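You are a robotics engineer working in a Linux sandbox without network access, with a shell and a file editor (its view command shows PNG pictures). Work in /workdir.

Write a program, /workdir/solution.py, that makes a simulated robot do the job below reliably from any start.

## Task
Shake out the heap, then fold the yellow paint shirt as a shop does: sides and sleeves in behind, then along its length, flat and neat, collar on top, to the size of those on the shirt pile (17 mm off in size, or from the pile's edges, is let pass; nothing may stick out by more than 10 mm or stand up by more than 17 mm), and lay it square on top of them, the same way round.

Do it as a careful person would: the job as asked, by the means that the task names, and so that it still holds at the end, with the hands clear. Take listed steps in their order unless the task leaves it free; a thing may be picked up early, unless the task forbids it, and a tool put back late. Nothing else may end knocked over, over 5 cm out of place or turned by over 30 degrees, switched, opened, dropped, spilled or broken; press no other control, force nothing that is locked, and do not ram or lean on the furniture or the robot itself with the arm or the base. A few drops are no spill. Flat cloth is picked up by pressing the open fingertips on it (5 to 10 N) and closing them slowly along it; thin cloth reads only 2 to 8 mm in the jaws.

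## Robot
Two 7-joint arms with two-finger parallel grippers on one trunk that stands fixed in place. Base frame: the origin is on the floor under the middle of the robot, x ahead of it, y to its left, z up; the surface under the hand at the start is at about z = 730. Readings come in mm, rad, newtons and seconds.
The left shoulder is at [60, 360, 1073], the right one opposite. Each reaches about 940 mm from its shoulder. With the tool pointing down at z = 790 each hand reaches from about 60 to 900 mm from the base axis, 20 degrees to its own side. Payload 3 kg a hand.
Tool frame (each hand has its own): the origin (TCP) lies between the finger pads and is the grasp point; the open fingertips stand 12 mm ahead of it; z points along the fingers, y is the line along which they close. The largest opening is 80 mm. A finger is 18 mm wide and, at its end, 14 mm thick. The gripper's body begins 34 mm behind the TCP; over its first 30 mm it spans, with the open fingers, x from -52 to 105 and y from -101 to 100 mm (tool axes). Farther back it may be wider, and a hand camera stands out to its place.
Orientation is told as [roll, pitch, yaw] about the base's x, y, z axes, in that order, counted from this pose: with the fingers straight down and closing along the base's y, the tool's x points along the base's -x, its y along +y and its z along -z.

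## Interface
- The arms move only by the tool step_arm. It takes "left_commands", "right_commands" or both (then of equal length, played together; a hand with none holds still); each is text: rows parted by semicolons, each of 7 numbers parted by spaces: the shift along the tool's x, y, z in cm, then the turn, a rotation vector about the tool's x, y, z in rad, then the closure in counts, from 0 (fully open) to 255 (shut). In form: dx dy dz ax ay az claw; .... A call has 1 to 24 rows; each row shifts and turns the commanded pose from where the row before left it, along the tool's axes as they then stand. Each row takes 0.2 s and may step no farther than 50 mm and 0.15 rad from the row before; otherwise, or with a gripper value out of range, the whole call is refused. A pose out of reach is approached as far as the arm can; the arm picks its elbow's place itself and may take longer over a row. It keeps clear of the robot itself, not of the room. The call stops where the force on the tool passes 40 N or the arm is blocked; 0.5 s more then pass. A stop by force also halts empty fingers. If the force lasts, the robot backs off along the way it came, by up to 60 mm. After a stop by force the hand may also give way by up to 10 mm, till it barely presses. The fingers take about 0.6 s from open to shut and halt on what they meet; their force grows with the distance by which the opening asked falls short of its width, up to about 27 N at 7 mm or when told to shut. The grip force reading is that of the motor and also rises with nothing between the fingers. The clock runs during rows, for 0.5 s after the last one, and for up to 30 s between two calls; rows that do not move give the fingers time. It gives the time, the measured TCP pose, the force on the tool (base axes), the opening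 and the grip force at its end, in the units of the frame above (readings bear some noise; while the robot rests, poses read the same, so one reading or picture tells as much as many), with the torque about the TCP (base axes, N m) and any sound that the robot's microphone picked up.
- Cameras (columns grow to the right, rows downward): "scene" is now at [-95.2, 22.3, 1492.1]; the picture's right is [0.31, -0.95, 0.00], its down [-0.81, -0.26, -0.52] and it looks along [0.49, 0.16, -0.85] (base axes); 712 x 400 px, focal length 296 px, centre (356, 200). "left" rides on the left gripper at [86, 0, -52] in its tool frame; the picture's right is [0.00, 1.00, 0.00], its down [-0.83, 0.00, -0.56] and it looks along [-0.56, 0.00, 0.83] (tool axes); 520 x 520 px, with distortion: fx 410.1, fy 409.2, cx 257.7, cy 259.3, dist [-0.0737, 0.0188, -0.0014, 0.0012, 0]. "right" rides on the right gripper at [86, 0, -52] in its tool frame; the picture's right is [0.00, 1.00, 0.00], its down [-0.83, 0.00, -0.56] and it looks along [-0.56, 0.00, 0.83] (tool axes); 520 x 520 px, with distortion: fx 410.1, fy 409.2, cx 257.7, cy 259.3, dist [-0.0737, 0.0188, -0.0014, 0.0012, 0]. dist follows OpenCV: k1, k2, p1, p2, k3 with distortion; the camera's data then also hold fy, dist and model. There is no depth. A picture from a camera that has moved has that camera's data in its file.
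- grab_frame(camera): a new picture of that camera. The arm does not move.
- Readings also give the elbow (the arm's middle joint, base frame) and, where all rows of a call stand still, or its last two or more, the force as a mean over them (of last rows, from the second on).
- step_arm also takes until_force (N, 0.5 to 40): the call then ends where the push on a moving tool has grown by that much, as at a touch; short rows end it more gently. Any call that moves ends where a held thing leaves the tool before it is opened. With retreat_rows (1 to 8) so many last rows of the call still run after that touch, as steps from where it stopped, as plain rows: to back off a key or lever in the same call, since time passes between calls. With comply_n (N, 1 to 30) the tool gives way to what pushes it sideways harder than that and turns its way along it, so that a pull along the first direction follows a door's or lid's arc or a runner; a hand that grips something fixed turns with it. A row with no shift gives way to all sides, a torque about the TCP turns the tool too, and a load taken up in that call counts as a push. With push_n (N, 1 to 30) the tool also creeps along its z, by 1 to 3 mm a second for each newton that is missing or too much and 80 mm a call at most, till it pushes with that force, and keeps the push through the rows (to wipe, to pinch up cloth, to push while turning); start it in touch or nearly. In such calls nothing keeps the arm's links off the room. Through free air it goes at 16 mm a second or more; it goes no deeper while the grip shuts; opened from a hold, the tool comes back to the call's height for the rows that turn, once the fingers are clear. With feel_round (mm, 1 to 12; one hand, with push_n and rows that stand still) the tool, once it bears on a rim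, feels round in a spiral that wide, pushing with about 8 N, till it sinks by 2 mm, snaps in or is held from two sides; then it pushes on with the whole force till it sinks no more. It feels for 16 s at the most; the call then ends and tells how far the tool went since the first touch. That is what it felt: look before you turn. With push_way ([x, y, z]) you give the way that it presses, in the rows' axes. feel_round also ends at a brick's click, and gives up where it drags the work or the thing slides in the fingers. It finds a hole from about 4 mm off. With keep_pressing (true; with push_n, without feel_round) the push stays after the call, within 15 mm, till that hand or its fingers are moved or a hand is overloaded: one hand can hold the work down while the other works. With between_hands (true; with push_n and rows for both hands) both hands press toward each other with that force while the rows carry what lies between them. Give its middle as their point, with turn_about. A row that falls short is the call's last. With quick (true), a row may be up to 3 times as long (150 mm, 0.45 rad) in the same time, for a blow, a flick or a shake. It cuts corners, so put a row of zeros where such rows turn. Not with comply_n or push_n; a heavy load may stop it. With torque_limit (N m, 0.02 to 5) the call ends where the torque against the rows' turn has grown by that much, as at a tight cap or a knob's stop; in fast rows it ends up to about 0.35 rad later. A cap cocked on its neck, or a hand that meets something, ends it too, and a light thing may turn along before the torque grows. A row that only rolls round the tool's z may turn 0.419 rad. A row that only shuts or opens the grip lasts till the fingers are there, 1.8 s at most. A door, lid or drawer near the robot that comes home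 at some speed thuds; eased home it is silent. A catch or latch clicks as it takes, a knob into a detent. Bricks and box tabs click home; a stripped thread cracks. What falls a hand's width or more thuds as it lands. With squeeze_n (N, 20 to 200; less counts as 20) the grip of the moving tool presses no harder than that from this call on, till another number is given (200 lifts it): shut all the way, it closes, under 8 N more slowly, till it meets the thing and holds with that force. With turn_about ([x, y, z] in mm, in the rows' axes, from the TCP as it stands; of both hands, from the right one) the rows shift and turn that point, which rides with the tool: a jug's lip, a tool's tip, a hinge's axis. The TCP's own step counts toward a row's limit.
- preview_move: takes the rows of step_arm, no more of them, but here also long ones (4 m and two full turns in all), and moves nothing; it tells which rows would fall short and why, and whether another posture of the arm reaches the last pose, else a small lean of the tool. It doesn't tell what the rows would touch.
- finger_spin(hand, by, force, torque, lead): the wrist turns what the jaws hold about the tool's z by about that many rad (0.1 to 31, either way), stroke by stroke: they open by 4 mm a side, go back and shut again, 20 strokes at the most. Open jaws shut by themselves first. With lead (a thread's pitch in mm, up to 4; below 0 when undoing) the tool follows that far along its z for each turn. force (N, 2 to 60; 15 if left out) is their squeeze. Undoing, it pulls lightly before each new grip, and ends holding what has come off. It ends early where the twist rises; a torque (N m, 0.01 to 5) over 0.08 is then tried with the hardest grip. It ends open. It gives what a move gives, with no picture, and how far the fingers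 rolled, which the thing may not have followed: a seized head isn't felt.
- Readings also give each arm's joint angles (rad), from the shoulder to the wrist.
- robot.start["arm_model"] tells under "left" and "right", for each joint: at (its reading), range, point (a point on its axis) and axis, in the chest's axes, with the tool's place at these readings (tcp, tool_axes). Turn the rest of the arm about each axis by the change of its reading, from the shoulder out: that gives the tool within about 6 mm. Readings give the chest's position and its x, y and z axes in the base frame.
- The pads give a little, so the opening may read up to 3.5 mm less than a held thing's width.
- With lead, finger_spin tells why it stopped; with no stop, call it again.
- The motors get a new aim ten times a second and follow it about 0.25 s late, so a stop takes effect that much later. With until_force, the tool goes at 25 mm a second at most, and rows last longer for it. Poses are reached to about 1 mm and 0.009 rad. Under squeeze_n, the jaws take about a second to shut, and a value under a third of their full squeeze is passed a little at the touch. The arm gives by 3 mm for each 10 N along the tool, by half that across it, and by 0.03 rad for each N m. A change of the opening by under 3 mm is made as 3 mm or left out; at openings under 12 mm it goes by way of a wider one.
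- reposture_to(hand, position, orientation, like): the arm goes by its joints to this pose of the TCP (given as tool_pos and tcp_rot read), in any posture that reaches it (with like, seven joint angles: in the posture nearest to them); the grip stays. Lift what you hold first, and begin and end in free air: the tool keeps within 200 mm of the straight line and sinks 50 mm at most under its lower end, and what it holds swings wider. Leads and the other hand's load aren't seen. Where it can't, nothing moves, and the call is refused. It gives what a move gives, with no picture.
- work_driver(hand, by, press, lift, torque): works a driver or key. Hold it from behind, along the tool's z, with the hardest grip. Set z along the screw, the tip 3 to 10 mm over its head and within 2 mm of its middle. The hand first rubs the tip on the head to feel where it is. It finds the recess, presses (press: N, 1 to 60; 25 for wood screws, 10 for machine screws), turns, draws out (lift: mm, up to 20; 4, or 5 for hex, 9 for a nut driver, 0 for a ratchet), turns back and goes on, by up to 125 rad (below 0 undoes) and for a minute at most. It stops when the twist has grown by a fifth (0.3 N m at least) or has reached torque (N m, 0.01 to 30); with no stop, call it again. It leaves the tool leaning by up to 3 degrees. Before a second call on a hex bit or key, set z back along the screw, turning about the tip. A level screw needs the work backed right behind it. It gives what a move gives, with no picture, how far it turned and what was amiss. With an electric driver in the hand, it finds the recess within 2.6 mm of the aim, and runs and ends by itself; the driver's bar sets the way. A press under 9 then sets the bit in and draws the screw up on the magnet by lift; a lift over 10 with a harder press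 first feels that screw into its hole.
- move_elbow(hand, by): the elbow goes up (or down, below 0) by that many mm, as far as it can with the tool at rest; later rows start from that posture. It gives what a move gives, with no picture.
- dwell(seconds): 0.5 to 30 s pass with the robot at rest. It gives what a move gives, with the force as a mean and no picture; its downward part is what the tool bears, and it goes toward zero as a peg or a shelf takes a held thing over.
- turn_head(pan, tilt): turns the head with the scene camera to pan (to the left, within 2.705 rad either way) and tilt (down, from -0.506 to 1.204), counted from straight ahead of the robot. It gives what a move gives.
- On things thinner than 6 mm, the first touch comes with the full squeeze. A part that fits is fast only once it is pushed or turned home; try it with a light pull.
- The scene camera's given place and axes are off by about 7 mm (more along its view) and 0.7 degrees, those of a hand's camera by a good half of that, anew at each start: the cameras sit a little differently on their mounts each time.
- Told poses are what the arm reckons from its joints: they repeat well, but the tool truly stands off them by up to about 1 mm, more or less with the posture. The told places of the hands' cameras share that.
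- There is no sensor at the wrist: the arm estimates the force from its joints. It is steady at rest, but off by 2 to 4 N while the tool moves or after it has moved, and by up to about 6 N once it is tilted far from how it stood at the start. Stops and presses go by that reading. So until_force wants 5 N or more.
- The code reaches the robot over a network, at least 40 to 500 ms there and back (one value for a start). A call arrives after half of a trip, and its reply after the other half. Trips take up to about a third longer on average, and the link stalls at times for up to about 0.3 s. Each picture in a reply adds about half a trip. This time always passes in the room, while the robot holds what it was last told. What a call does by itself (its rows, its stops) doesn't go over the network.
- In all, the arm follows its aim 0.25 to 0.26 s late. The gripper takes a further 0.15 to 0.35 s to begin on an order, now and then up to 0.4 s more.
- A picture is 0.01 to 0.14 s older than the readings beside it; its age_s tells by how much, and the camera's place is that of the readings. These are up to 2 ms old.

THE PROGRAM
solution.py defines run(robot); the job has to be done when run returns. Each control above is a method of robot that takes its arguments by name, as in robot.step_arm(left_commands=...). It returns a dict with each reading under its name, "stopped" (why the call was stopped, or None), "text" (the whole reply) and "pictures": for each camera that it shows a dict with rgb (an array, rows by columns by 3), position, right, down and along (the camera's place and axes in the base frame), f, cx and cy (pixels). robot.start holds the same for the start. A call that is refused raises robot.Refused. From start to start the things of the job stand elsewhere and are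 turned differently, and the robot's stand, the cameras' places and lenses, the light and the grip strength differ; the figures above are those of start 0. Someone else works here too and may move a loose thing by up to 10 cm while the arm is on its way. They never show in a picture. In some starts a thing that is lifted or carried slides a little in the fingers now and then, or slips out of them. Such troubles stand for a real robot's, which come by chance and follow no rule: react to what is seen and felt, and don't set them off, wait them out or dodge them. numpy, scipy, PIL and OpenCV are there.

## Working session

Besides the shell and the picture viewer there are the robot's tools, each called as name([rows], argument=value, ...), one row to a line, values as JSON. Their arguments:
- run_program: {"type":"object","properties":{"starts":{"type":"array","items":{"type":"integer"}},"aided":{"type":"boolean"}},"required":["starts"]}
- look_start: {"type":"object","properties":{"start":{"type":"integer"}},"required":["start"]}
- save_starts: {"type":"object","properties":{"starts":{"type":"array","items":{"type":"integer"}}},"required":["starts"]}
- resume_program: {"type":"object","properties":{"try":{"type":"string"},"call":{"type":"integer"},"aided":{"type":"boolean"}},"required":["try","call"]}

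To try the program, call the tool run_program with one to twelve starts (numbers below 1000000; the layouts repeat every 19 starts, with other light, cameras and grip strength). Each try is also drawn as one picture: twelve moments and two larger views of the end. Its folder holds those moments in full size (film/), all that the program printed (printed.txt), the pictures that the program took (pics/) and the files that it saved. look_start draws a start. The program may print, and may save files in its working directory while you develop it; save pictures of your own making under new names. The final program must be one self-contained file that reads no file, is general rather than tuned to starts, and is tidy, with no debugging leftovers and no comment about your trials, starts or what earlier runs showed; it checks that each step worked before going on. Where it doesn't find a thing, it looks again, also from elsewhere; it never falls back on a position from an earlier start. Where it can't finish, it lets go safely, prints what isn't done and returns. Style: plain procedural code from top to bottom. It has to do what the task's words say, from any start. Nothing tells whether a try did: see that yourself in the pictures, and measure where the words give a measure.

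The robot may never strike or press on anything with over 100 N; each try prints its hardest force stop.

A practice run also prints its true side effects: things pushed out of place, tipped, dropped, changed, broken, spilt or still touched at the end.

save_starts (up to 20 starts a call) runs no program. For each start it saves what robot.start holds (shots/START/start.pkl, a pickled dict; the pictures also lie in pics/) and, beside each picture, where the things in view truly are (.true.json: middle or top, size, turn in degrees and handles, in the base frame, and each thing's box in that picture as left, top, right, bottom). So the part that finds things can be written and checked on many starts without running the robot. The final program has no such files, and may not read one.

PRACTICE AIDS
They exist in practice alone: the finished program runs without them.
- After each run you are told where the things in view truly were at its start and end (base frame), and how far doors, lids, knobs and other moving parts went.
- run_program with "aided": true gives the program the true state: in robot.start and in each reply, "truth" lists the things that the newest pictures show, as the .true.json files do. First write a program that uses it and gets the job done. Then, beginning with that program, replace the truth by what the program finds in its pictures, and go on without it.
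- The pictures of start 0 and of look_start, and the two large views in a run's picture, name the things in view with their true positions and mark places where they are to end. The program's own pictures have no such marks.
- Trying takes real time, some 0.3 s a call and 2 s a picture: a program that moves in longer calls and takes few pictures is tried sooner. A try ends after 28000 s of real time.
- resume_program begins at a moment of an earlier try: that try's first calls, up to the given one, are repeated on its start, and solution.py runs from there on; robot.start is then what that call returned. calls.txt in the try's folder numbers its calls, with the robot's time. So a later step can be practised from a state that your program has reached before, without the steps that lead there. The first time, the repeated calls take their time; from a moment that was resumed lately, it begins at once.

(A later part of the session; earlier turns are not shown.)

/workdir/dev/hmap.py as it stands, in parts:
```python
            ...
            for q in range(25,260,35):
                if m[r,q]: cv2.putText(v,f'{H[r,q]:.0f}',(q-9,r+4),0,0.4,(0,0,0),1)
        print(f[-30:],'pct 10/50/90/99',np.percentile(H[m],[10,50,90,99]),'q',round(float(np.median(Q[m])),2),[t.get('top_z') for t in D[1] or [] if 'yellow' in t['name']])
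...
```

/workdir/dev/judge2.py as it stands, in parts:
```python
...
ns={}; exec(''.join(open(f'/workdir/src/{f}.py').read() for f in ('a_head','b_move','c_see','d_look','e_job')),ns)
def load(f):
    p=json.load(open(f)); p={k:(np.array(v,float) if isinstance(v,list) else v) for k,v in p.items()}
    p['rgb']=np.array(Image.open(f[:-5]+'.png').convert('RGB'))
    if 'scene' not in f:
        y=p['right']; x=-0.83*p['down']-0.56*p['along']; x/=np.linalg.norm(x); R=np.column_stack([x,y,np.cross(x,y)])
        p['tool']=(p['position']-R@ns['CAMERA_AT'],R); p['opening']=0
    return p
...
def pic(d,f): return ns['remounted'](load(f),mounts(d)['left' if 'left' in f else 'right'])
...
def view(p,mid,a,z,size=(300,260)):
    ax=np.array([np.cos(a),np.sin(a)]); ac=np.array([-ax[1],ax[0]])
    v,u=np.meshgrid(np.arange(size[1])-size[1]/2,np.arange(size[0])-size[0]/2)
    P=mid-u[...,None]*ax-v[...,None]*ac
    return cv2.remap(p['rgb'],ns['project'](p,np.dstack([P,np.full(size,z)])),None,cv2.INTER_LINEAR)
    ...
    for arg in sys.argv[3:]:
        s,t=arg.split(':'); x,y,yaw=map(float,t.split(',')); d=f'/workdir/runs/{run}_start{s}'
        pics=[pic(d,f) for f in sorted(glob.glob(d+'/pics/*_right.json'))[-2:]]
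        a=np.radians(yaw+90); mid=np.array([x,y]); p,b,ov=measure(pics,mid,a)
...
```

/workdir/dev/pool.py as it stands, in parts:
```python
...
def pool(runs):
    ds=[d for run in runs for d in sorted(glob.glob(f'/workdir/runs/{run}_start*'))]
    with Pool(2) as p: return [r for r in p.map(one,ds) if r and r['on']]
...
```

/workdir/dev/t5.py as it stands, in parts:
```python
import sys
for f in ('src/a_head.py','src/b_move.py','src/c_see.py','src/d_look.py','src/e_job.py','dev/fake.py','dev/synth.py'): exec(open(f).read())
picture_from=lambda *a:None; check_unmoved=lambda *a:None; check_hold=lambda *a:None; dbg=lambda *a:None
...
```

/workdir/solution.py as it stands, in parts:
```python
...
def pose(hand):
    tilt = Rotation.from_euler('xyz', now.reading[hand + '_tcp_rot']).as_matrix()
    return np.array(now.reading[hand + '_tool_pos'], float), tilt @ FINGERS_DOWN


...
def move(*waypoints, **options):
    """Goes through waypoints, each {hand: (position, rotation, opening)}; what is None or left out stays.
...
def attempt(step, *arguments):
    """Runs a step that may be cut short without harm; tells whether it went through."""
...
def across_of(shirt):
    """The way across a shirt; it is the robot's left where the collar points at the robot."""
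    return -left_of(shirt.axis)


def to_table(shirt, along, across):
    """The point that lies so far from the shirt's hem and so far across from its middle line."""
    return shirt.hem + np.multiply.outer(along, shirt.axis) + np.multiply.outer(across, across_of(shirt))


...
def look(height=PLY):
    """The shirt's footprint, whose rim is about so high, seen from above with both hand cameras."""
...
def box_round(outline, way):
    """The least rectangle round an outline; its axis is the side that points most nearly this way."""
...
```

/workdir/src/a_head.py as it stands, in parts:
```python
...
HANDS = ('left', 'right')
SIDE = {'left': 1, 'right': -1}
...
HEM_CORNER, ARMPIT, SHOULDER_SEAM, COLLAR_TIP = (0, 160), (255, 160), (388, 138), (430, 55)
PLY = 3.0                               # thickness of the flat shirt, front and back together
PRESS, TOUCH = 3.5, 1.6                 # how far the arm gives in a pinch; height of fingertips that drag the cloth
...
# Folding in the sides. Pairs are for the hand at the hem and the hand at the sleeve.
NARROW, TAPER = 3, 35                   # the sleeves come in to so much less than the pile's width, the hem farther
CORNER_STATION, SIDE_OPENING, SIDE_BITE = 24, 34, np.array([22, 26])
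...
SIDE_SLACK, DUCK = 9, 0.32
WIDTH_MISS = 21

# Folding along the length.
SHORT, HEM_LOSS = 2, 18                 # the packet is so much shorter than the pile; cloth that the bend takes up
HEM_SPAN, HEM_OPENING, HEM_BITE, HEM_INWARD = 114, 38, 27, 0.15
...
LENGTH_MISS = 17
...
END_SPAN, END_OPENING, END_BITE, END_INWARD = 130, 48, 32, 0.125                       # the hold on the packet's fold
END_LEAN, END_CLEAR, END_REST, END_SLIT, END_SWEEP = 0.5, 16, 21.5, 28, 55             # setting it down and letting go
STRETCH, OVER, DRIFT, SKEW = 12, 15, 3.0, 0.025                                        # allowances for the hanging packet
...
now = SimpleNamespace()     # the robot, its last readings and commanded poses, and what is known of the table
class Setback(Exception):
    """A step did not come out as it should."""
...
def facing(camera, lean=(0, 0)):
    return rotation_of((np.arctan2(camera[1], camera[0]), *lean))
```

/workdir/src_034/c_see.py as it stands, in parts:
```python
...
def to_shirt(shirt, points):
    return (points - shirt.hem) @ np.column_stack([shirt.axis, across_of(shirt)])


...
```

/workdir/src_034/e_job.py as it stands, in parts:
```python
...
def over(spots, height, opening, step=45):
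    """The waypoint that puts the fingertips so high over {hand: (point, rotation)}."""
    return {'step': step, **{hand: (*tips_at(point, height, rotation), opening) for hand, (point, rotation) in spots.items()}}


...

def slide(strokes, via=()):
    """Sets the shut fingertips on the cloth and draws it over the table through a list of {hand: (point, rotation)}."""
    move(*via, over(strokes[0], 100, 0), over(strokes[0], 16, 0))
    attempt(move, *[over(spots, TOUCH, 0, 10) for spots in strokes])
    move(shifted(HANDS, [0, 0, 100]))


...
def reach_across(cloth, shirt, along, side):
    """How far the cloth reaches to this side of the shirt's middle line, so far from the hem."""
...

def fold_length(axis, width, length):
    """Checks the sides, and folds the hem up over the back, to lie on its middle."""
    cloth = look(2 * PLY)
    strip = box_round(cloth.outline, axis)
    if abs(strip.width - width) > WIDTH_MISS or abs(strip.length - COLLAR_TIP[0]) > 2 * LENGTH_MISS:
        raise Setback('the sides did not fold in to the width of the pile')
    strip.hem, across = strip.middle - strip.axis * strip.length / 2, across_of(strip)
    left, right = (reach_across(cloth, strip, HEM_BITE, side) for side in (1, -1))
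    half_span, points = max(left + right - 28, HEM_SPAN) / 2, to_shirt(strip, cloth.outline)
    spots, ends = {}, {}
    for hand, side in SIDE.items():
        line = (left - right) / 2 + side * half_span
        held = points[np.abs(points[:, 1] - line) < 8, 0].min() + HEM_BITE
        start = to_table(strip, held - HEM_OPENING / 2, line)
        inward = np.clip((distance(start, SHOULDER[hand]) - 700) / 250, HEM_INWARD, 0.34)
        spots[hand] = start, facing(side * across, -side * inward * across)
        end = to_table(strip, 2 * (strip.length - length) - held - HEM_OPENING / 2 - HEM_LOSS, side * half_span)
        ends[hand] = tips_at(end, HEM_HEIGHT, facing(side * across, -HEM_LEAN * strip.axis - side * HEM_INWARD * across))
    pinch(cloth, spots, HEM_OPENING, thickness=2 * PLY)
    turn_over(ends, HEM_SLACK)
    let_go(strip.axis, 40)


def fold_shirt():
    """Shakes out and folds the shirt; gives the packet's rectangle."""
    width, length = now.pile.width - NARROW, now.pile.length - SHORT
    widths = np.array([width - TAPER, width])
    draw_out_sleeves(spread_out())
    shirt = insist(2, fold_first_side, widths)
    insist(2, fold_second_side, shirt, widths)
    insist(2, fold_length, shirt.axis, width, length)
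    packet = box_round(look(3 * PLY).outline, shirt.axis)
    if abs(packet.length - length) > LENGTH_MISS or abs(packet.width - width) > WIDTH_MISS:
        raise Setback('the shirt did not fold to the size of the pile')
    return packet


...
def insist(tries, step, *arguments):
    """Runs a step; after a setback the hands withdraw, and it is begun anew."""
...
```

```bash
cd /workdir; cp -r src src_035; python - <<'EOF'
import re
p='src/e_job.py'; s=open(p).read()
s=s.replace('''def slide(strokes, via=()):
    """Sets the shut fingertips on the cloth and draws it over the table through a list of {hand: (point, rotation)}."""
    move(*via, over(strokes[0], 100, 0), over(strokes[0], 16, 0))
    attempt(move, *[over(spots, TOUCH, 0, 10) for spots in strokes])
''','''def slide(strokes, via=(), opening=0, height=TOUCH):
    """Sets the fingertips on the cloth and draws it along through a list of {hand: (point, rotation)}."""
    move(*via, over(strokes[0], 100, opening), over(strokes[0], height + 14.4, opening))
    attempt(move, *[over(spots, height, opening, 10) for spots in strokes])
''')
s=s.replace('''def fold_length(axis, width, length):
    """Checks the sides, and folds the hem up over the back, to lie on its middle."""
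    cloth = look(2 * PLY)
    strip = box_round(cloth.outline, axis)
    if abs(strip.width - width) > WIDTH_MISS or abs(strip.length - COLLAR_TIP[0]) > 2 * LENGTH_MISS:
        raise Setback('the sides did not fold in to the width of the pile')
    strip.hem, across = strip.middle - strip.axis * strip.length / 2, across_of(strip)
''','''def read_strip(axis, width, leeway):
    """Looks at the shirt with its sides folded in and checks its size; gives the look and its rectangle."""
    cloth = look(2 * PLY)
    strip = box_round(cloth.outline, axis)
    if abs(strip.width - width) > leeway or abs(strip.length - COLLAR_TIP[0]) > 2 * LENGTH_MISS:
        raise Setback('the sides did not fold in to the width of the pile')
    strip.hem = strip.middle - strip.axis * strip.length / 2
    return cloth, strip


def ease_out(axis, width):
    """Where the sides have come in too far, draws both flaps outward, which rolls their folds out."""
    cloth, strip = read_strip(axis, width, WIDTH_MISS + EASE_MOST / 2)
    across = across_of(strip)
    for along, narrower in EASE_STATIONS:
        edges = {hand: reach_across(cloth, strip, along, side) for hand, side in SIDE.items()}
        lack = min(width - narrower - sum(edges.values()), EASE_MOST)
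        if lack > 4:
            slide([{hand: (to_table(strip, along, side * (edges[hand] - EASE_BITE + run)),
                           facing(side * across, -side * HEM_INWARD * across)) for hand, side in SIDE.items()} for run in (0, lack)],
                  opening=EASE_OPENING, height=EASE_HEIGHT)


def fold_length(axis, width, length):
    """Checks the sides, and folds the hem up over the back, to lie on its middle."""
    cloth, strip = read_strip(axis, width, WIDTH_MISS)
    across = across_of(strip)
''')
s=s.replace('''    insist(2, fold_length, shirt.axis, width, length)
''','''    insist(2, ease_out, shirt.axis, width)
    insist(2, fold_length, shirt.axis, width, length)
''')
open(p,'w').write(s)
p='src/a_head.py'; s=open(p).read()
s=s.replace('''WIDTH_MISS = 21
''','''WIDTH_MISS = 21
EASE_STATIONS = ((215, 3), (335, 1))    # where a narrow strip is eased out, and how much narrower it may stay there
EASE_OPENING, EASE_BITE, EASE_HEIGHT, EASE_MOST = 60, 19, 4.0, 22
''')
open(p,'w').write(s)
EOF
cat > dev/r36.py <<'EOF'

def profile(tag, axis):
    cloth, strip = read_strip(axis, 176, 60)
    print(tag, f't={now.reading["time_s"]} box {strip.length:.0f}x{strip.width:.0f}', [round(sum(reach_across(cloth, strip, a, s) for s in (1, -1))) for a in (24, 120, 170, 215, 260, 300, 335, 370)])
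_play = play
def play(paths, **o):
    _play(paths, **o)
    if now.aim['left'][0][2] < 760: print('   ', [(np.round(pose(h)[0] - now.aim[h][0], 1).tolist(), now.reading[h + '_force']) for h in HANDS])
def run(robot):
    now.robot, now.reading, now.lane, now.front, now.home, now.tip_rounds = robot, robot.start, -50.0, 280.0, None, 0
    now.mount = {'left': np.array([1.2787169, 1.49380388, -1.12727286, 3.82970708, -3.91405916, 0.47143197]), 'right': np.array([1.37175, -1.84945411, -1.70472443, 0.43958853, -0.94362317, 0.20251632])}
    now.aim = {hand: pose(hand) for hand in HANDS}; now.opening = dict.fromkeys(HANDS, 0)
    axis = np.array([-1.0, 0])
    profile('before', axis)
    ease_out(axis, 176)
    profile('after', axis)
EOF
cat src/[a-e]_*.py dev/r36.py > solution.py; python -m py_compile solution.py; sed -n 100,107p runs/035_start127/calls.txt
```

```text
100 179.3 s reposture_to
101 181.6 s reposture_to
102 182.9 s step_arm
103 183.0 s grab_frame
104 183.2 s grab_frame
105 186.6 s step_arm
106 186.7 s grab_frame
107 186.9 s grab_frame
```

resume_program(try="035_start127", call=102)

```text
start 127: the program ran to its end; ended at 204 s after 19 calls; force stops 0; side effects: none; picture: runs/036_start127/film.png
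truly, at the start (base frame, mm): yellow paint shirt middle [491.0, 27.0, 762.0], its own corners (two of the hem, then the upper outer ends) [[412.0, 23.0, 731.0], [484.0, 31.0, 731.0], [540.0, -71.0, 731.0], [436.0, 104.0, 731.0]], the middle of its top edge [575.0, 5.0, 735.0], 20% lying open; laundry tray middle [749.0, 381.0, 755.0], turned -5.0 degrees; folded purple paint shirt middle [662.0, -500.0, 761.0], turned -111.0 degrees; folded teal paint shirt middle [656.0, -504.0, 740.0], turned -114.0 degrees
truly, at the end (base frame, mm): yellow paint shirt middle [536.0, -57.0, 739.0], its own corners (two of the hem, then the upper outer ends) [[758.0, -55.0, 739.0], [753.0, -50.0, 764.0], [417.0, -61.0, 769.0], [448.0, -94.0, 738.0]], the middle of its top edge [343.0, -62.0, 732.0], 47% lying open
before t=184.5 box 436x162 [133, 148, 153, 155, 156, 160, 162, 160]
    [([-1.4, 0.9, -0.5], [-1.1, 0.5, -1.3]), ([1.1, 0.3, 0.8], [-1.7, 1.0, 0.2])]
    [([-0.5, 1.0, 0.6], [0.1, -0.4, 0.3]), ([1.6, 0.6, 0.9], [0.9, 2.2, 1.3])]
after t=203.7 box 432x177 [138, 156, 166, 165, 168, 172, 175, 172]
```

```bash
cd /workdir; ls runs/036_start127/pics | grep png | tr '\n' ' '; python - <<'EOF'
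import glob
from PIL import Image
import numpy as np
fs=sorted(glob.glob('/workdir/runs/036_start127/pics/*.png')); fs=[f for f in fs if 'scene' not in f]
sel=fs[-6:-4]+fs[-2:]
Image.fromarray(np.hstack([np.array(Image.open(f).convert('RGB'))[60:460] for f in sel])).resize((1560,300*1)).save('/tmp/e.png')
Image.fromarray(np.vstack([np.hstack([np.array(Image.open(f).convert('RGB'))[100:400] for f in sel[i:i+2]]) for i in (0,2)])).save('/tmp/e.png')
EOF
```

```text
128_left.png 129_right.png 133_left.png 134_right.png 145_left.png 146_right.png 
```

View /tmp/e.png

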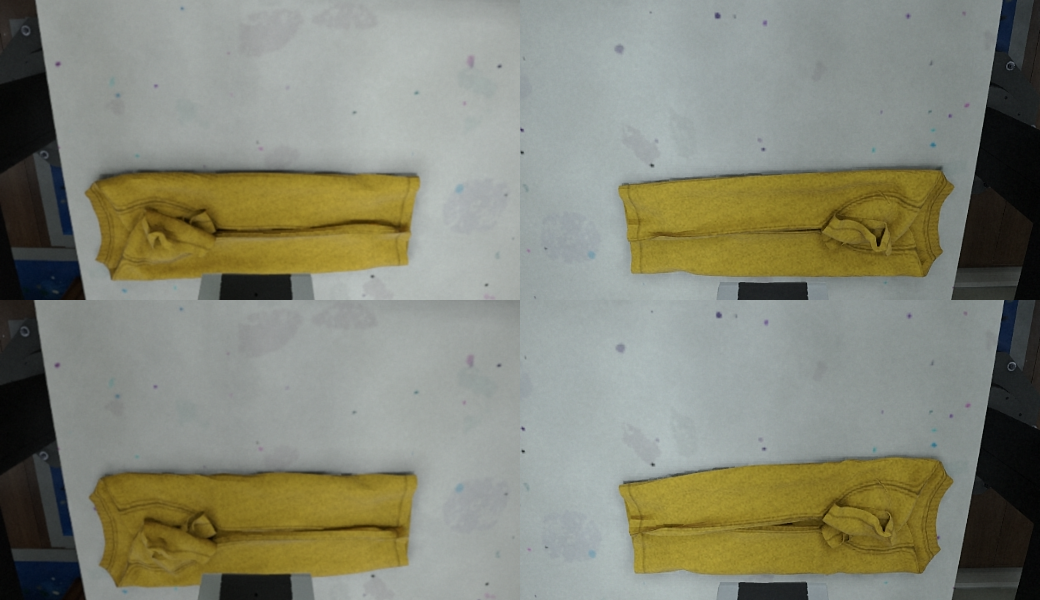

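```bash
cd /workdir; python - <<'EOF'
p='src/e_job.py'; s=open(p).read()
a=s.index('def read_strip('); b=s.index('def fold_length(')
s=s[:a]+'''def read_strip(axis, width):
    """Looks at the shirt with its sides folded in and checks its size; gives the look and its rectangle."""
    cloth = look(2 * PLY)
    strip = box_round(cloth.outline, axis)
    if abs(strip.width - width) > WIDTH_MISS or abs(strip.length - COLLAR_TIP[0]) > 2 * LENGTH_MISS:
        raise Setback('the sides did not fold in to the width of the pile')
    strip.hem = strip.middle - strip.axis * strip.length / 2
    return cloth, strip


def ease_out(axis, width):
    """Where the sides have come in too far, draws both flaps outward, which rolls their folds out."""
    cloth, strip = read_strip(axis, width)
    across, points = across_of(strip), to_shirt(strip, cloth.outline)
    for along, stretch in EASE_STATIONS:
        lack = min(width - np.ptp(points[np.abs(points[:, 0] - along) < stretch, 1]), EASE_MOST)
        if lack > 4:
            slide([{hand: (to_table(strip, along, side * (reach_across(cloth, strip, along, side) - EASE_BITE + run)),
                           facing(side * across, -side * HEM_INWARD * across)) for hand, side in SIDE.items()}
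                   for run in (0, lack)], opening=EASE_OPENING, height=EASE_HEIGHT)


'''+s[b:]
s=s.replace("read_strip(axis, width, WIDTH_MISS)","read_strip(axis, width)").replace("height + 14.4","height + 15")
open(p,'w').write(s)
p='src/a_head.py'; s=open(p).read()
s=s.replace("WIDTH_MISS = 21\n","WIDTH_MISS = 24\n")
s=s.replace("EASE_STATIONS = ((215, 3), (335, 1))    # where a narrow strip is eased out, and how much narrower it may stay there","EASE_STATIONS = ((215, 25), (335, 65))  # where a narrow strip is eased out, and how far either way its width is taken")
s=s.replace("NARROW, TAPER = 3, 35 ","NARROW, TAPER = 5, 33 ")
s=s.replace("0.5, 16, 21.5, 28, 55 ","0.5, 16, 23.5, 28, 55 ")
open(p,'w').write(s)
EOF
diff src_035/a_head.py src/a_head.py; cat src/a_head.py src/b_move.py src/c_see.py src/d_look.py src/e_job.py > solution.py; python -m py_compile solution.py && python - <<'EOF'
# offline check of the new step on saved looks: which strokes would it make?
import sys,pickle,glob
exec(open('/workdir/dev/judge2.py').read().split("if __name__")[0])
for s in (127,115,112):
    d=f'/workdir/runs/035_start{s}'; r=pickle.load(open(d+'/pool.pkl','rb'))
    ns['look']=lambda h=3: ns['map_cloth']([pic(d,f) for f in r['files'][2]],(560,-40),730+h)
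    ns['slide']=lambda st,**k: print(s,[{h:np.round(v[0]).tolist() for h,v in x.items()} for x in st],k)
    ns['ease_out'](r['axis'],174)
EOF
```

```text
41c41
< NARROW, TAPER = 3, 35                   # the sleeves come in to so much less than the pile's width, the hem farther
---
> NARROW, TAPER = 5, 33                   # the sleeves come in to so much less than the pile's width, the hem farther
45c45,47
< WIDTH_MISS = 21
---
> WIDTH_MISS = 24
> EASE_STATIONS = ((215, 25), (335, 65))  # where a narrow strip is eased out, and how far either way its width is taken
> EASE_OPENING, EASE_BITE, EASE_HEIGHT, EASE_MOST = 60, 19, 4.0, 22
62c64
< END_LEAN, END_CLEAR, END_REST, END_SLIT, END_SWEEP = 0.5, 16, 21.5, 28, 55             # setting it down and letting go
---
> END_LEAN, END_CLEAR, END_REST, END_SLIT, END_SWEEP = 0.5, 16, 23.5, 28, 55             # setting it down and letting go
127 [{'left': [550.0, 12.0], 'right': [551.0, -106.0]}, {'left': [550.0, 28.0], 'right': [551.0, -122.0]}] {'opening': 60, 'height': 4.0}
127 [{'left': [430.0, 11.0], 'right': [431.0, -113.0]}, {'left': [430.0, 23.0], 'right': [431.0, -125.0]}] {'opening': 60, 'height': 4.0}
115 [{'left': [547.0, 34.0], 'right': [554.0, -78.0]}, {'left': [546.0, 56.0], 'right': [555.0, -100.0]}] {'opening': 60, 'height': 4.0}
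```

```bash
cd /workdir; python - <<'EOF'
p='src/e_job.py'; s=open(p).read()
old=s[s.index("        if lack > 4:\n"):s.index("def fold_length(")]
new='''        if lack > 4:
            left, right = (reach_across(cloth, strip, along, side) for side in (1, -1))
            middle, half_span = to_table(strip, along, (left - right) / 2), max(left + right - 2 * EASE_BITE, HEM_SPAN) / 2
            slide([{hand: (middle + side * (half_span + run) * across, facing(side * across, -side * HEM_INWARD * across))
                    for hand, side in SIDE.items()} for run in (0, lack)], opening=EASE_OPENING, height=EASE_HEIGHT)


'''
s=s.replace(old,new); open(p,'w').write(s)
EOF
cat src/a_head.py src/b_move.py src/c_see.py src/d_look.py src/e_job.py > solution.py; python -m py_compile solution.py && python - <<'EOF'
import sys,pickle,glob
exec(open('/workdir/dev/judge2.py').read().split("if __name__")[0])
for s in (127,115,112):
    d=f'/workdir/runs/035_start{s}'; r=pickle.load(open(d+'/pool.pkl','rb'))
    ns['look']=lambda h=3: ns['map_cloth']([pic(d,f) for f in r['files'][2]],(560,-40),730+h)
    ns['slide']=lambda st,**k: print(s,[{h:np.round(v[0]).tolist() for h,v in x.items()} for x in st],k)
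    ns['ease_out'](r['axis'],174)
EOF
```

```text
127 [{'left': [550.0, 12.0], 'right': [551.0, -106.0]}, {'left': [550.0, 28.0], 'right': [551.0, -122.0]}] {'opening': 60, 'height': 4.0}
127 [{'left': [430.0, 11.0], 'right': [431.0, -113.0]}, {'left': [430.0, 23.0], 'right': [431.0, -125.0]}] {'opening': 60, 'height': 4.0}
115 [{'left': [547.0, 35.0], 'right': [554.0, -79.0]}, {'left': [546.0, 57.0], 'right': [555.0, -101.0]}] {'opening': 60, 'height': 4.0}
```

run_program(starts=[116,118,123,124,126,131,133,134,140,141,146,167])

```text
start 116: the program ran to its end; ended at 421 s after 233 calls; force stops 0; side effects: none; picture: runs/037_start116/film.png
truly, at the start (base frame, mm): yellow paint shirt middle [391.0, 27.0, 762.0], its own corners (two of the hem, then the upper outer ends) [[312.0, 23.0, 731.0], [384.0, 32.0, 731.0], [440.0, -71.0, 731.0], [336.0, 104.0, 731.0]], the middle of its top edge [475.0, 5.0, 735.0], 20% lying open; folded purple paint shirt middle [579.0, -509.0, 761.0], turned -123.0 degrees; laundry tray middle [654.0, 416.0, 755.0], turned 1.0 degrees; folded teal paint shirt middle [572.0, -511.0, 740.0], turned -126.0 degrees
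truly, at the end (base frame, mm): yellow paint shirt middle [574.0, -493.0, 783.0], its own corners (two of the hem, then the upper outer ends) [[661.0, -525.0, 778.0], [641.0, -567.0, 775.0], [622.0, -477.0, 781.0], [582.0, -569.0, 792.0]], the middle of its top edge [674.0, -556.0, 773.0], 28% lying open; folded purple paint shirt middle [586.0, -499.0, 761.0], turned -123.0 degrees; folded teal paint shirt middle [579.0, -500.0, 740.0], turned -126.0 degrees; laundry tray middle [654.0, 416.0, 755.0], turned 1.0 degrees

start 118: the program ran to its end; ended at 372 s after 207 calls; force stops 0; side effects: none; picture: runs/037_start118/film.png
truly, at the start (base frame, mm): yellow paint shirt middle [391.0, 27.0, 762.0], its own corners (two of the hem, then the upper outer ends) [[312.0, 23.0, 731.0], [384.0, 32.0, 731.0], [440.0, -71.0, 731.0], [336.0, 104.0, 731.0]], the middle of its top edge [475.0, 5.0, 735.0], 20% lying open; laundry tray middle [590.0, 397.0, 755.0], turned 10.0 degrees; folded purple paint shirt middle [647.0, -500.0, 761.0], turned -77.0 degrees
truly, at the end (base frame, mm): yellow paint shirt middle [636.0, -490.0, 784.0], its own corners (two of the hem, then the upper outer ends) [[718.0, -437.0, 775.0], [717.0, -522.0, 775.0], [669.0, -450.0, 787.0], [689.0, -538.0, 799.0]], the middle of its top edge [750.0, -453.0, 773.0], 28% lying open; folded purple paint shirt middle [650.0, -488.0, 761.0], turned -77.0 degrees; folded teal paint shirt middle [651.0, -489.0, 740.0], turned -79.0 degrees; laundry tray middle [590.0, 397.0, 755.0], turned 10.0 degrees

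start 123: the program ran to its end; ended at 475 s after 237 calls; force stops 0; side effects: none; picture: runs/037_start123/film.png
truly, at the start (base frame, mm): yellow paint shirt middle [391.0, 27.0, 762.0], its own corners (two of the hem, then the upper outer ends) [[312.0, 23.0, 731.0], [384.0, 32.0, 731.0], [440.0, -71.0, 731.0], [336.0, 104.0, 731.0]], the middle of its top edge [475.0, 5.0, 735.0], 20% lying open; laundry tray middle [612.0, 386.0, 755.0], turned 3.0 degrees; folded purple paint shirt middle [592.0, -507.0, 761.0], turned -57.0 degrees; folded teal paint shirt middle [595.0, -518.0, 740.0], turned -60.0 degrees
truly, at the end (base frame, mm): yellow paint shirt middle [589.0, -507.0, 784.0], its own corners (two of the hem, then the upper outer ends) [[660.0, -448.0, 773.0], [679.0, -502.0, 777.0], [604.0, -486.0, 780.0], [660.0, -530.0, 790.0]], the middle of its top edge [692.0, -442.0, 772.0], 28% lying open; folded purple paint shirt middle [593.0, -496.0, 761.0], turned -61.0 degrees; folded teal paint shirt middle [594.0, -506.0, 740.0], turned -63.0 degrees; laundry tray middle [612.0, 386.0, 755.0], turned 3.0 degrees

start 124: the program ran to its end; ended at 396 s after 225 calls; force stops 0; side effects: none; picture: runs/037_start124/film.png
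truly, at the start (base frame, mm): yellow paint shirt middle [391.0, 77.0, 762.0], its own corners (two of the hem, then the upper outer ends) [[312.0, 73.0, 731.0], [384.0, 82.0, 731.0], [440.0, -21.0, 731.0], [336.0, 154.0, 731.0]], the middle of its top edge [475.0, 55.0, 735.0], 20% lying open; laundry tray middle [643.0, 429.0, 755.0], turned 9.0 degrees
truly, at the end (base frame, mm): yellow paint shirt middle [599.0, -484.0, 784.0], its own corners (two of the hem, then the upper outer ends) [[684.0, -482.0, 773.0], [656.0, -531.0, 774.0], [624.0, -477.0, 785.0], [629.0, -506.0, 798.0]], the middle of its top edge [714.0, -512.0, 773.0], 29% lying open; folded purple paint shirt middle [610.0, -482.0, 761.0], turned -106.0 degrees; folded teal paint shirt middle [606.0, -489.0, 740.0], turned -108.0 degrees; laundry tray middle [643.0, 429.0, 755.0], turned 9.0 degrees

start 126: the program ran to its end; ended at 379 s after 221 calls; force stops 0; side effects: none; picture: runs/037_start126/film.png
truly, at the start (base frame, mm): yellow paint shirt middle [391.0, 27.0, 762.0], its own corners (two of the hem, then the upper outer ends) [[312.0, 23.0, 731.0], [384.0, 32.0, 731.0], [440.0, -71.0, 731.0], [336.0, 104.0, 731.0]], the middle of its top edge [475.0, 5.0, 735.0], 20% lying open; laundry tray middle [643.0, 382.0, 755.0], turned -17.0 degrees; folded purple paint shirt middle [465.0, -575.0, 761.0], turned -108.0 degrees
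truly, at the end (base frame, mm): yellow paint shirt middle [460.0, -567.0, 783.0], its own corners (two of the hem, then the upper outer ends) [[559.0, -563.0, 782.0], [526.0, -622.0, 782.0], [496.0, -548.0, 784.0], [478.0, -623.0, 785.0]], the middle of its top edge [576.0, -594.0, 773.0], 28% lying open; folded purple paint shirt middle [471.0, -566.0, 761.0], turned -107.0 degrees; folded teal paint shirt middle [467.0, -570.0, 740.0], turned -110.0 degrees; laundry tray middle [643.0, 382.0, 755.0], turned -17.0 degrees

start 131: the program ran to its end; ended at 422 s after 222 calls; force stops 0; side effects: none; picture: runs/037_start131/film.png
truly, at the start (base frame, mm): yellow paint shirt middle [391.0, 27.0, 762.0], its own corners (two of the hem, then the upper outer ends) [[312.0, 23.0, 731.0], [384.0, 32.0, 731.0], [440.0, -71.0, 731.0], [336.0, 104.0, 731.0]], the middle of its top edge [475.0, 5.0, 735.0], 20% lying open; laundry tray middle [664.0, 403.0, 755.0], turned -6.0 degrees; folded purple paint shirt middle [507.0, -568.0, 761.0], turned -65.0 degrees; folded teal paint shirt middle [509.0, -578.0, 740.0], turned -68.0 degrees
truly, at the end (base frame, mm): yellow paint shirt middle [499.0, -567.0, 784.0], its own corners (two of the hem, then the upper outer ends) [[568.0, -528.0, 777.0], [595.0, -577.0, 776.0], [517.0, -525.0, 785.0], [555.0, -596.0, 792.0]], the middle of its top edge [609.0, -517.0, 773.0], 29% lying open; folded purple paint shirt middle [512.0, -562.0, 761.0], turned -71.0 degrees; folded teal paint shirt middle [512.0, -566.0, 740.0], turned -72.0 degrees; laundry tray middle [664.0, 403.0, 755.0], turned -6.0 degrees

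start 133: the program ran to its end; ended at 388 s after 228 calls; force stops 0; side effects: none; picture: runs/037_start133/film.png
truly, at the start (base frame, mm): yellow paint shirt middle [385.0, 59.0, 762.0], its own corners (two of the hem, then the upper outer ends) [[464.0, 63.0, 731.0], [392.0, 54.0, 731.0], [336.0, 157.0, 731.0], [440.0, -18.0, 731.0]], the middle of its top edge [301.0, 81.0, 735.0], 20% lying open; laundry tray middle [623.0, 414.0, 755.0], turned -12.0 degrees
truly, at the end (base frame, mm): yellow paint shirt middle [659.0, -531.0, 783.0], its own corners (two of the hem, then the upper outer ends) [[715.0, -487.0, 782.0], [735.0, -580.0, 780.0], [716.0, -515.0, 775.0], [686.0, -531.0, 787.0]], the middle of its top edge [786.0, -522.0, 766.0], 29% lying open; folded purple paint shirt middle [666.0, -527.0, 761.0], turned -83.0 degrees; folded teal paint shirt middle [667.0, -529.0, 740.0], turned -85.0 degrees; laundry tray middle [623.0, 414.0, 755.0], turned -12.0 degrees

start 134: the program ran to its end; ended at 359 s after 213 calls; force stops 0; side effects: none; picture: runs/037_start134/film.png
truly, at the start (base frame, mm): yellow paint shirt middle [441.0, 77.0, 762.0], its own corners (two of the hem, then the upper outer ends) [[362.0, 73.0, 731.0], [434.0, 82.0, 731.0], [490.0, -21.0, 731.0], [386.0, 154.0, 731.0]], the middle of its top edge [525.0, 55.0, 735.0], 20% lying open; laundry tray middle [647.0, 418.0, 755.0], turned -15.0 degrees; folded purple paint shirt middle [656.0, -439.0, 761.0], turned -59.0 degrees; folded teal paint shirt middle [658.0, -450.0, 740.0], turned -61.0 degrees
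truly, at the end (base frame, mm): yellow paint shirt middle [642.0, -438.0, 783.0], its own corners (two of the hem, then the upper outer ends) [[706.0, -361.0, 773.0], [736.0, -425.0, 775.0], [652.0, -393.0, 780.0], [717.0, -455.0, 788.0]], the middle of its top edge [747.0, -374.0, 773.0], 29% lying open; folded purple paint shirt middle [650.0, -432.0, 761.0], turned -59.0 degrees; folded teal paint shirt middle [651.0, -442.0, 740.0], turned -61.0 degrees; laundry tray middle [647.0, 418.0, 755.0], turned -15.0 degrees

start 140: the program ran to its end; ended at 429 s after 218 calls; force stops 0; side effects: none; picture: runs/037_start140/film.png
truly, at the start (base frame, mm): yellow paint shirt middle [391.0, 27.0, 762.0], its own corners (two of the hem, then the upper outer ends) [[312.0, 23.0, 731.0], [384.0, 32.0, 731.0], [440.0, -71.0, 731.0], [336.0, 104.0, 731.0]], the middle of its top edge [475.0, 5.0, 735.0], 20% lying open; laundry tray middle [565.0, 417.0, 755.0], turned 1.0 degrees; folded purple paint shirt middle [692.0, -539.0, 761.0], turned -105.0 degrees; folded teal paint shirt middle [687.0, -547.0, 740.0], turned -108.0 degrees
truly, at the end (base frame, mm): yellow paint shirt middle [688.0, -534.0, 783.0], its own corners (two of the hem, then the upper outer ends) [[789.0, -528.0, 781.0], [770.0, -586.0, 782.0], [728.0, -511.0, 784.0], [705.0, -593.0, 786.0]], the middle of its top edge [804.0, -541.0, 773.0], 27% lying open; folded purple paint shirt middle [707.0, -532.0, 761.0], turned -105.0 degrees; folded teal paint shirt middle [703.0, -539.0, 740.0], turned -108.0 degrees; laundry tray middle [565.0, 417.0, 755.0], turned 1.0 degrees

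start 141: the program ran to its end; ended at 429 s after 235 calls; force stops 0; side effects: none; picture: runs/037_start141/film.png
truly, at the start (base frame, mm): yellow paint shirt middle [491.0, 77.0, 762.0], its own corners (two of the hem, then the upper outer ends) [[412.0, 73.0, 731.0], [484.0, 82.0, 731.0], [540.0, -21.0, 731.0], [436.0, 154.0, 731.0]], the middle of its top edge [575.0, 55.0, 735.0], 20% lying open; laundry tray middle [742.0, 440.0, 755.0], turned 0.0 degrees
truly, at the end (base frame, mm): yellow paint shirt middle [818.0, -489.0, 783.0], its own corners (two of the hem, then the upper outer ends) [[909.0, -448.0, 780.0], [920.0, -514.0, 777.0], [829.0, -451.0, 781.0], [882.0, -524.0, 786.0]], the middle of its top edge [931.0, -456.0, 773.0], 28% lying open; folded purple paint shirt middle [829.0, -490.0, 761.0], turned -79.0 degrees; folded teal paint shirt middle [830.0, -489.0, 740.0], turned -81.0 degrees

start 146: the program ran to its end; ended at 361 s after 215 calls; force stops 0; side effects: none; picture: runs/037_start146/film.png
truly, at the start (base frame, mm): yellow paint shirt middle [491.0, 27.0, 762.0], its own corners (two of the hem, then the upper outer ends) [[412.0, 23.0, 731.0], [484.0, 32.0, 731.0], [540.0, -71.0, 731.0], [436.0, 104.0, 731.0]], the middle of its top edge [575.0, 5.0, 735.0], 20% lying open; laundry tray middle [749.0, 381.0, 755.0], turned -5.0 degrees
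truly, at the end (base frame, mm): yellow paint shirt middle [652.0, -497.0, 784.0], its own corners (two of the hem, then the upper outer ends) [[732.0, -523.0, 785.0], [713.0, -551.0, 779.0], [686.0, -472.0, 780.0], [663.0, -564.0, 785.0]], the middle of its top edge [766.0, -538.0, 772.0], 27% lying open; folded purple paint shirt middle [665.0, -490.0, 761.0], turned -111.0 degrees; folded teal paint shirt middle [660.0, -492.0, 740.0], turned -114.0 degrees

start 167: the program ran to its end; ended at 415 s after 215 calls; force stops 0; side effects: none; picture: runs/037_start167/film.png
truly, at the start (base frame, mm): yellow paint shirt middle [541.0, 27.0, 762.0], its own corners (two of the hem, then the upper outer ends) [[462.0, 23.0, 731.0], [534.0, 32.0, 731.0], [590.0, -71.0, 731.0], [486.0, 104.0, 731.0]], the middle of its top edge [625.0, 5.0, 735.0], 20% lying open; laundry tray middle [786.0, 411.0, 755.0], turned 0.0 degrees
truly, at the end (base frame, mm): yellow paint shirt middle [807.0, -530.0, 784.0], its own corners (two of the hem, then the upper outer ends) [[886.0, -524.0, 775.0], [890.0, -587.0, 775.0], [849.0, -497.0, 786.0], [813.0, -560.0, 784.0]], the middle of its top edge [925.0, -549.0, 773.0], 28% lying open; folded purple paint shirt middle [820.0, -531.0, 761.0], turned -103.0 degrees; folded teal paint shirt middle [817.0, -540.0, 740.0], turned -105.0 degrees
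```

```bash
cd /workdir; cp solution.py solution_037.py; cp -r src src_037; python dev/judge2.py /tmp/j37.png 037 116:586,-499,-123 118:650,-488,-77 123:593,-496,-61 124:610,-482,-106 126:471,-566,-107 131:512,-562,-71 133:666,-527,-83 134:650,-432,-59 140:707,-532,-105 141:829,-490,-79 146:665,-490,-111 167:820,-531,-103
```

```text
116 over c/f/l/r [-2.  5. -4.  2.] box 231x188 0deg w [166. 178. 188.] 
118 over c/f/l/r [ 3.  2.  3. -2.] box 232x190 4deg w [166. 177. 190.] 
123 over c/f/l/r [ 3.  0. -4.  7.] box 232x191 1deg w [163. 180. 190.] 
124 over c/f/l/r [5. 2. 0. 7.] box 234x195 3deg w [165. 182. 195.] 
126 over c/f/l/r [ 8.  1. -2.  1.] box 234x188 6deg w [162. 179. 187.] 
131 over c/f/l/r [ 3.  7.  3. -1.] box 234x191 4deg w [172. 184. 189.] 
133 over c/f/l/r [ 4.  3. -5.  5.] box 235x187 4deg w [166. 176. 180.] 
134 over c/f/l/r [9. 1. 1. 1.] box 238x191 0deg w [172. 183. 186.] 
140 over c/f/l/r [-2.  9. -4.  5.] box 231x190 5deg w [169. 181. 187.] 
141 over c/f/l/r [ 0.  4.  5. -2.] box 231x192 2deg w [173. 183. 192.] 
146 over c/f/l/r [  5.  -3. -15.   6.] box 229x179 -2deg w [165. 174. 175.] 
167 over c/f/l/r [-0.  3. -6.  1.] box 229x184 3deg w [171. 178. 179.] 
```

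View /tmp/j37.png

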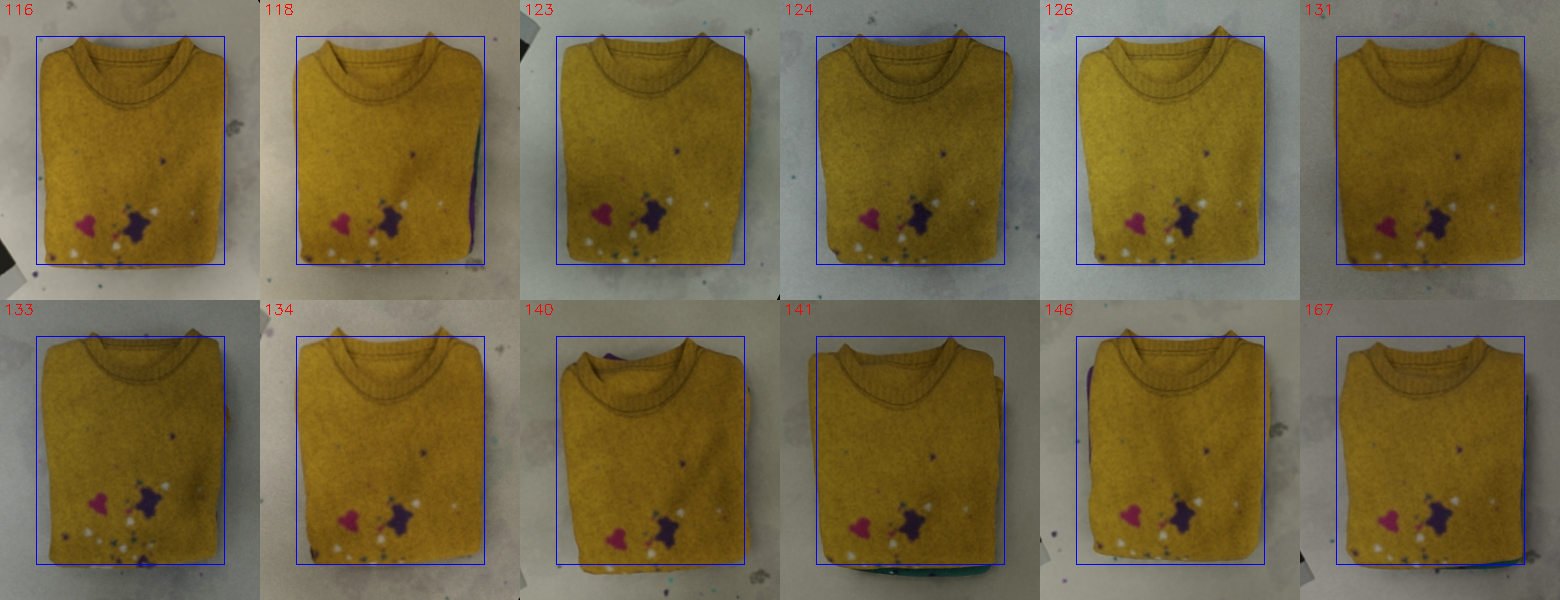

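```bash
cd /workdir; ls runs/037_start133/film | tr '\n' ' '; cat > dev/height2.py <<'EOF'
"""usage: height2.py out run start:x,y,turn ... : stereo height over the pile's top in the last look"""
import sys
exec(open('/workdir/dev/judge2.py').read().split("if __name__")[0])
out,run=sys.argv[1:3]; ims=[]
for arg in sys.argv[3:]:
    s,t=arg.split(':'); x,y,yaw=map(float,t.split(',')); d=f'/workdir/runs/{run}_start{s}'
    pics=[pic(d,f) for f in sorted(glob.glob(d+'/pics/*_right.json'))[-2:]]; a=np.radians(yaw+90); mid=np.array([x,y])
    hs=np.arange(-10,50,1.0); S=[]
    for h in hs:
        D=[]
        for p in pics:
            g=np.log(view(p,mid,a,772+h).astype(np.float32).sum(2)+10); g=cv2.GaussianBlur(g,(0,0),0.7); g=g-cv2.GaussianBlur(g,(0,0),2.5); D.append(g/np.sqrt(cv2.GaussianBlur(g*g,(0,0),3)+1e-7))
        S.append(cv2.GaussianBlur(D[0]*D[1],(0,0),6))
    S=np.array(S); H,Q=hs[S.argmax(0)],S.max(0)
    im=view(pics[0],mid,a,790).astype(float); m=(im[...,2]<0.5*im[...,0])&(im[...,1]>0.55*im[...,0]); m=cv2.erode(cv2.morphologyEx(m.astype(np.uint8),cv2.MORPH_CLOSE,ns['disc'](31)),ns['disc'](13))>0; m&=Q>0.25
    pc=np.percentile(H[m],[10,50,90,99.5]); print(s,'pct 10/50/90/99.5',pc,'top - median',pc[3]-pc[1],'cover',m.sum())
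    v=cv2.applyColorMap(np.clip(H*6,0,255).astype(np.uint8),cv2.COLORMAP_TURBO)[...,::-1].copy(); v[~m]=0
    for r in range(50,260,33):
        for q in range(55,220,37):
            if m[r,q]: cv2.putText(v,f'{H[r,q]:.0f}',(q-9,r+4),0,0.4,(0,0,0),1)
    cv2.putText(v,s,(3,14),0,0.5,(255,255,255),1); ims.append(v)
while len(ims)>6 and len(ims)%6: ims.append(ims[0]*0)
Image.fromarray(np.vstack([np.hstack(ims[i:i+6]) for i in range(0,len(ims),6)])).save(out)
EOF
python dev/height2.py /tmp/h37.png 037 116:586,-499,-123 118:650,-488,-77 123:593,-496,-61 124:610,-482,-106 126:471,-566,-107 131:512,-562,-71 133:666,-527,-83 134:650,-432,-59 140:707,-532,-105 141:829,-490,-79 146:665,-490,-111 167:820,-531,-103
```

```text
00_0s.png 01_18s.png 02_36s.png 03_66s.png 04_90s.png 05_110s.png 06_143s.png 07_168s.png 08_213s.png 09_270s.png 10_321s.png 11_388s.png 116 pct 10/50/90/99.5 [16. 22. 25. 27.] top - median 5.0 cover 33590
118 pct 10/50/90/99.5 [14. 22. 30. 34.] top - median 12.0 cover 32433
123 pct 10/50/90/99.5 [15. 21. 26. 29.] top - median 8.0 cover 33719
124 pct 10/50/90/99.5 [11. 23. 29. 33.] top - median 10.0 cover 33735
126 pct 10/50/90/99.5 [14. 20. 24. 27.] top - median 7.0 cover 33151
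131 pct 10/50/90/99.5 [13. 24. 28. 46.] top - median 22.0 cover 33847
133 pct 10/50/90/99.5 [14. 21. 27. 30.] top - median 9.0 cover 33053
134 pct 10/50/90/99.5 [14. 21. 25. 29.] top - median 8.0 cover 33495
140 pct 10/50/90/99.5 [18. 23. 27. 30.] top - median 7.0 cover 32935
141 pct 10/50/90/99.5 [18. 22. 25. 29.] top - median 7.0 cover 33518
146 pct 10/50/90/99.5 [18. 23. 28. 30.] top - median 7.0 cover 32366
167 pct 10/50/90/99.5 [18. 25. 31. 33.] top - median 8.0 cover 32267
```

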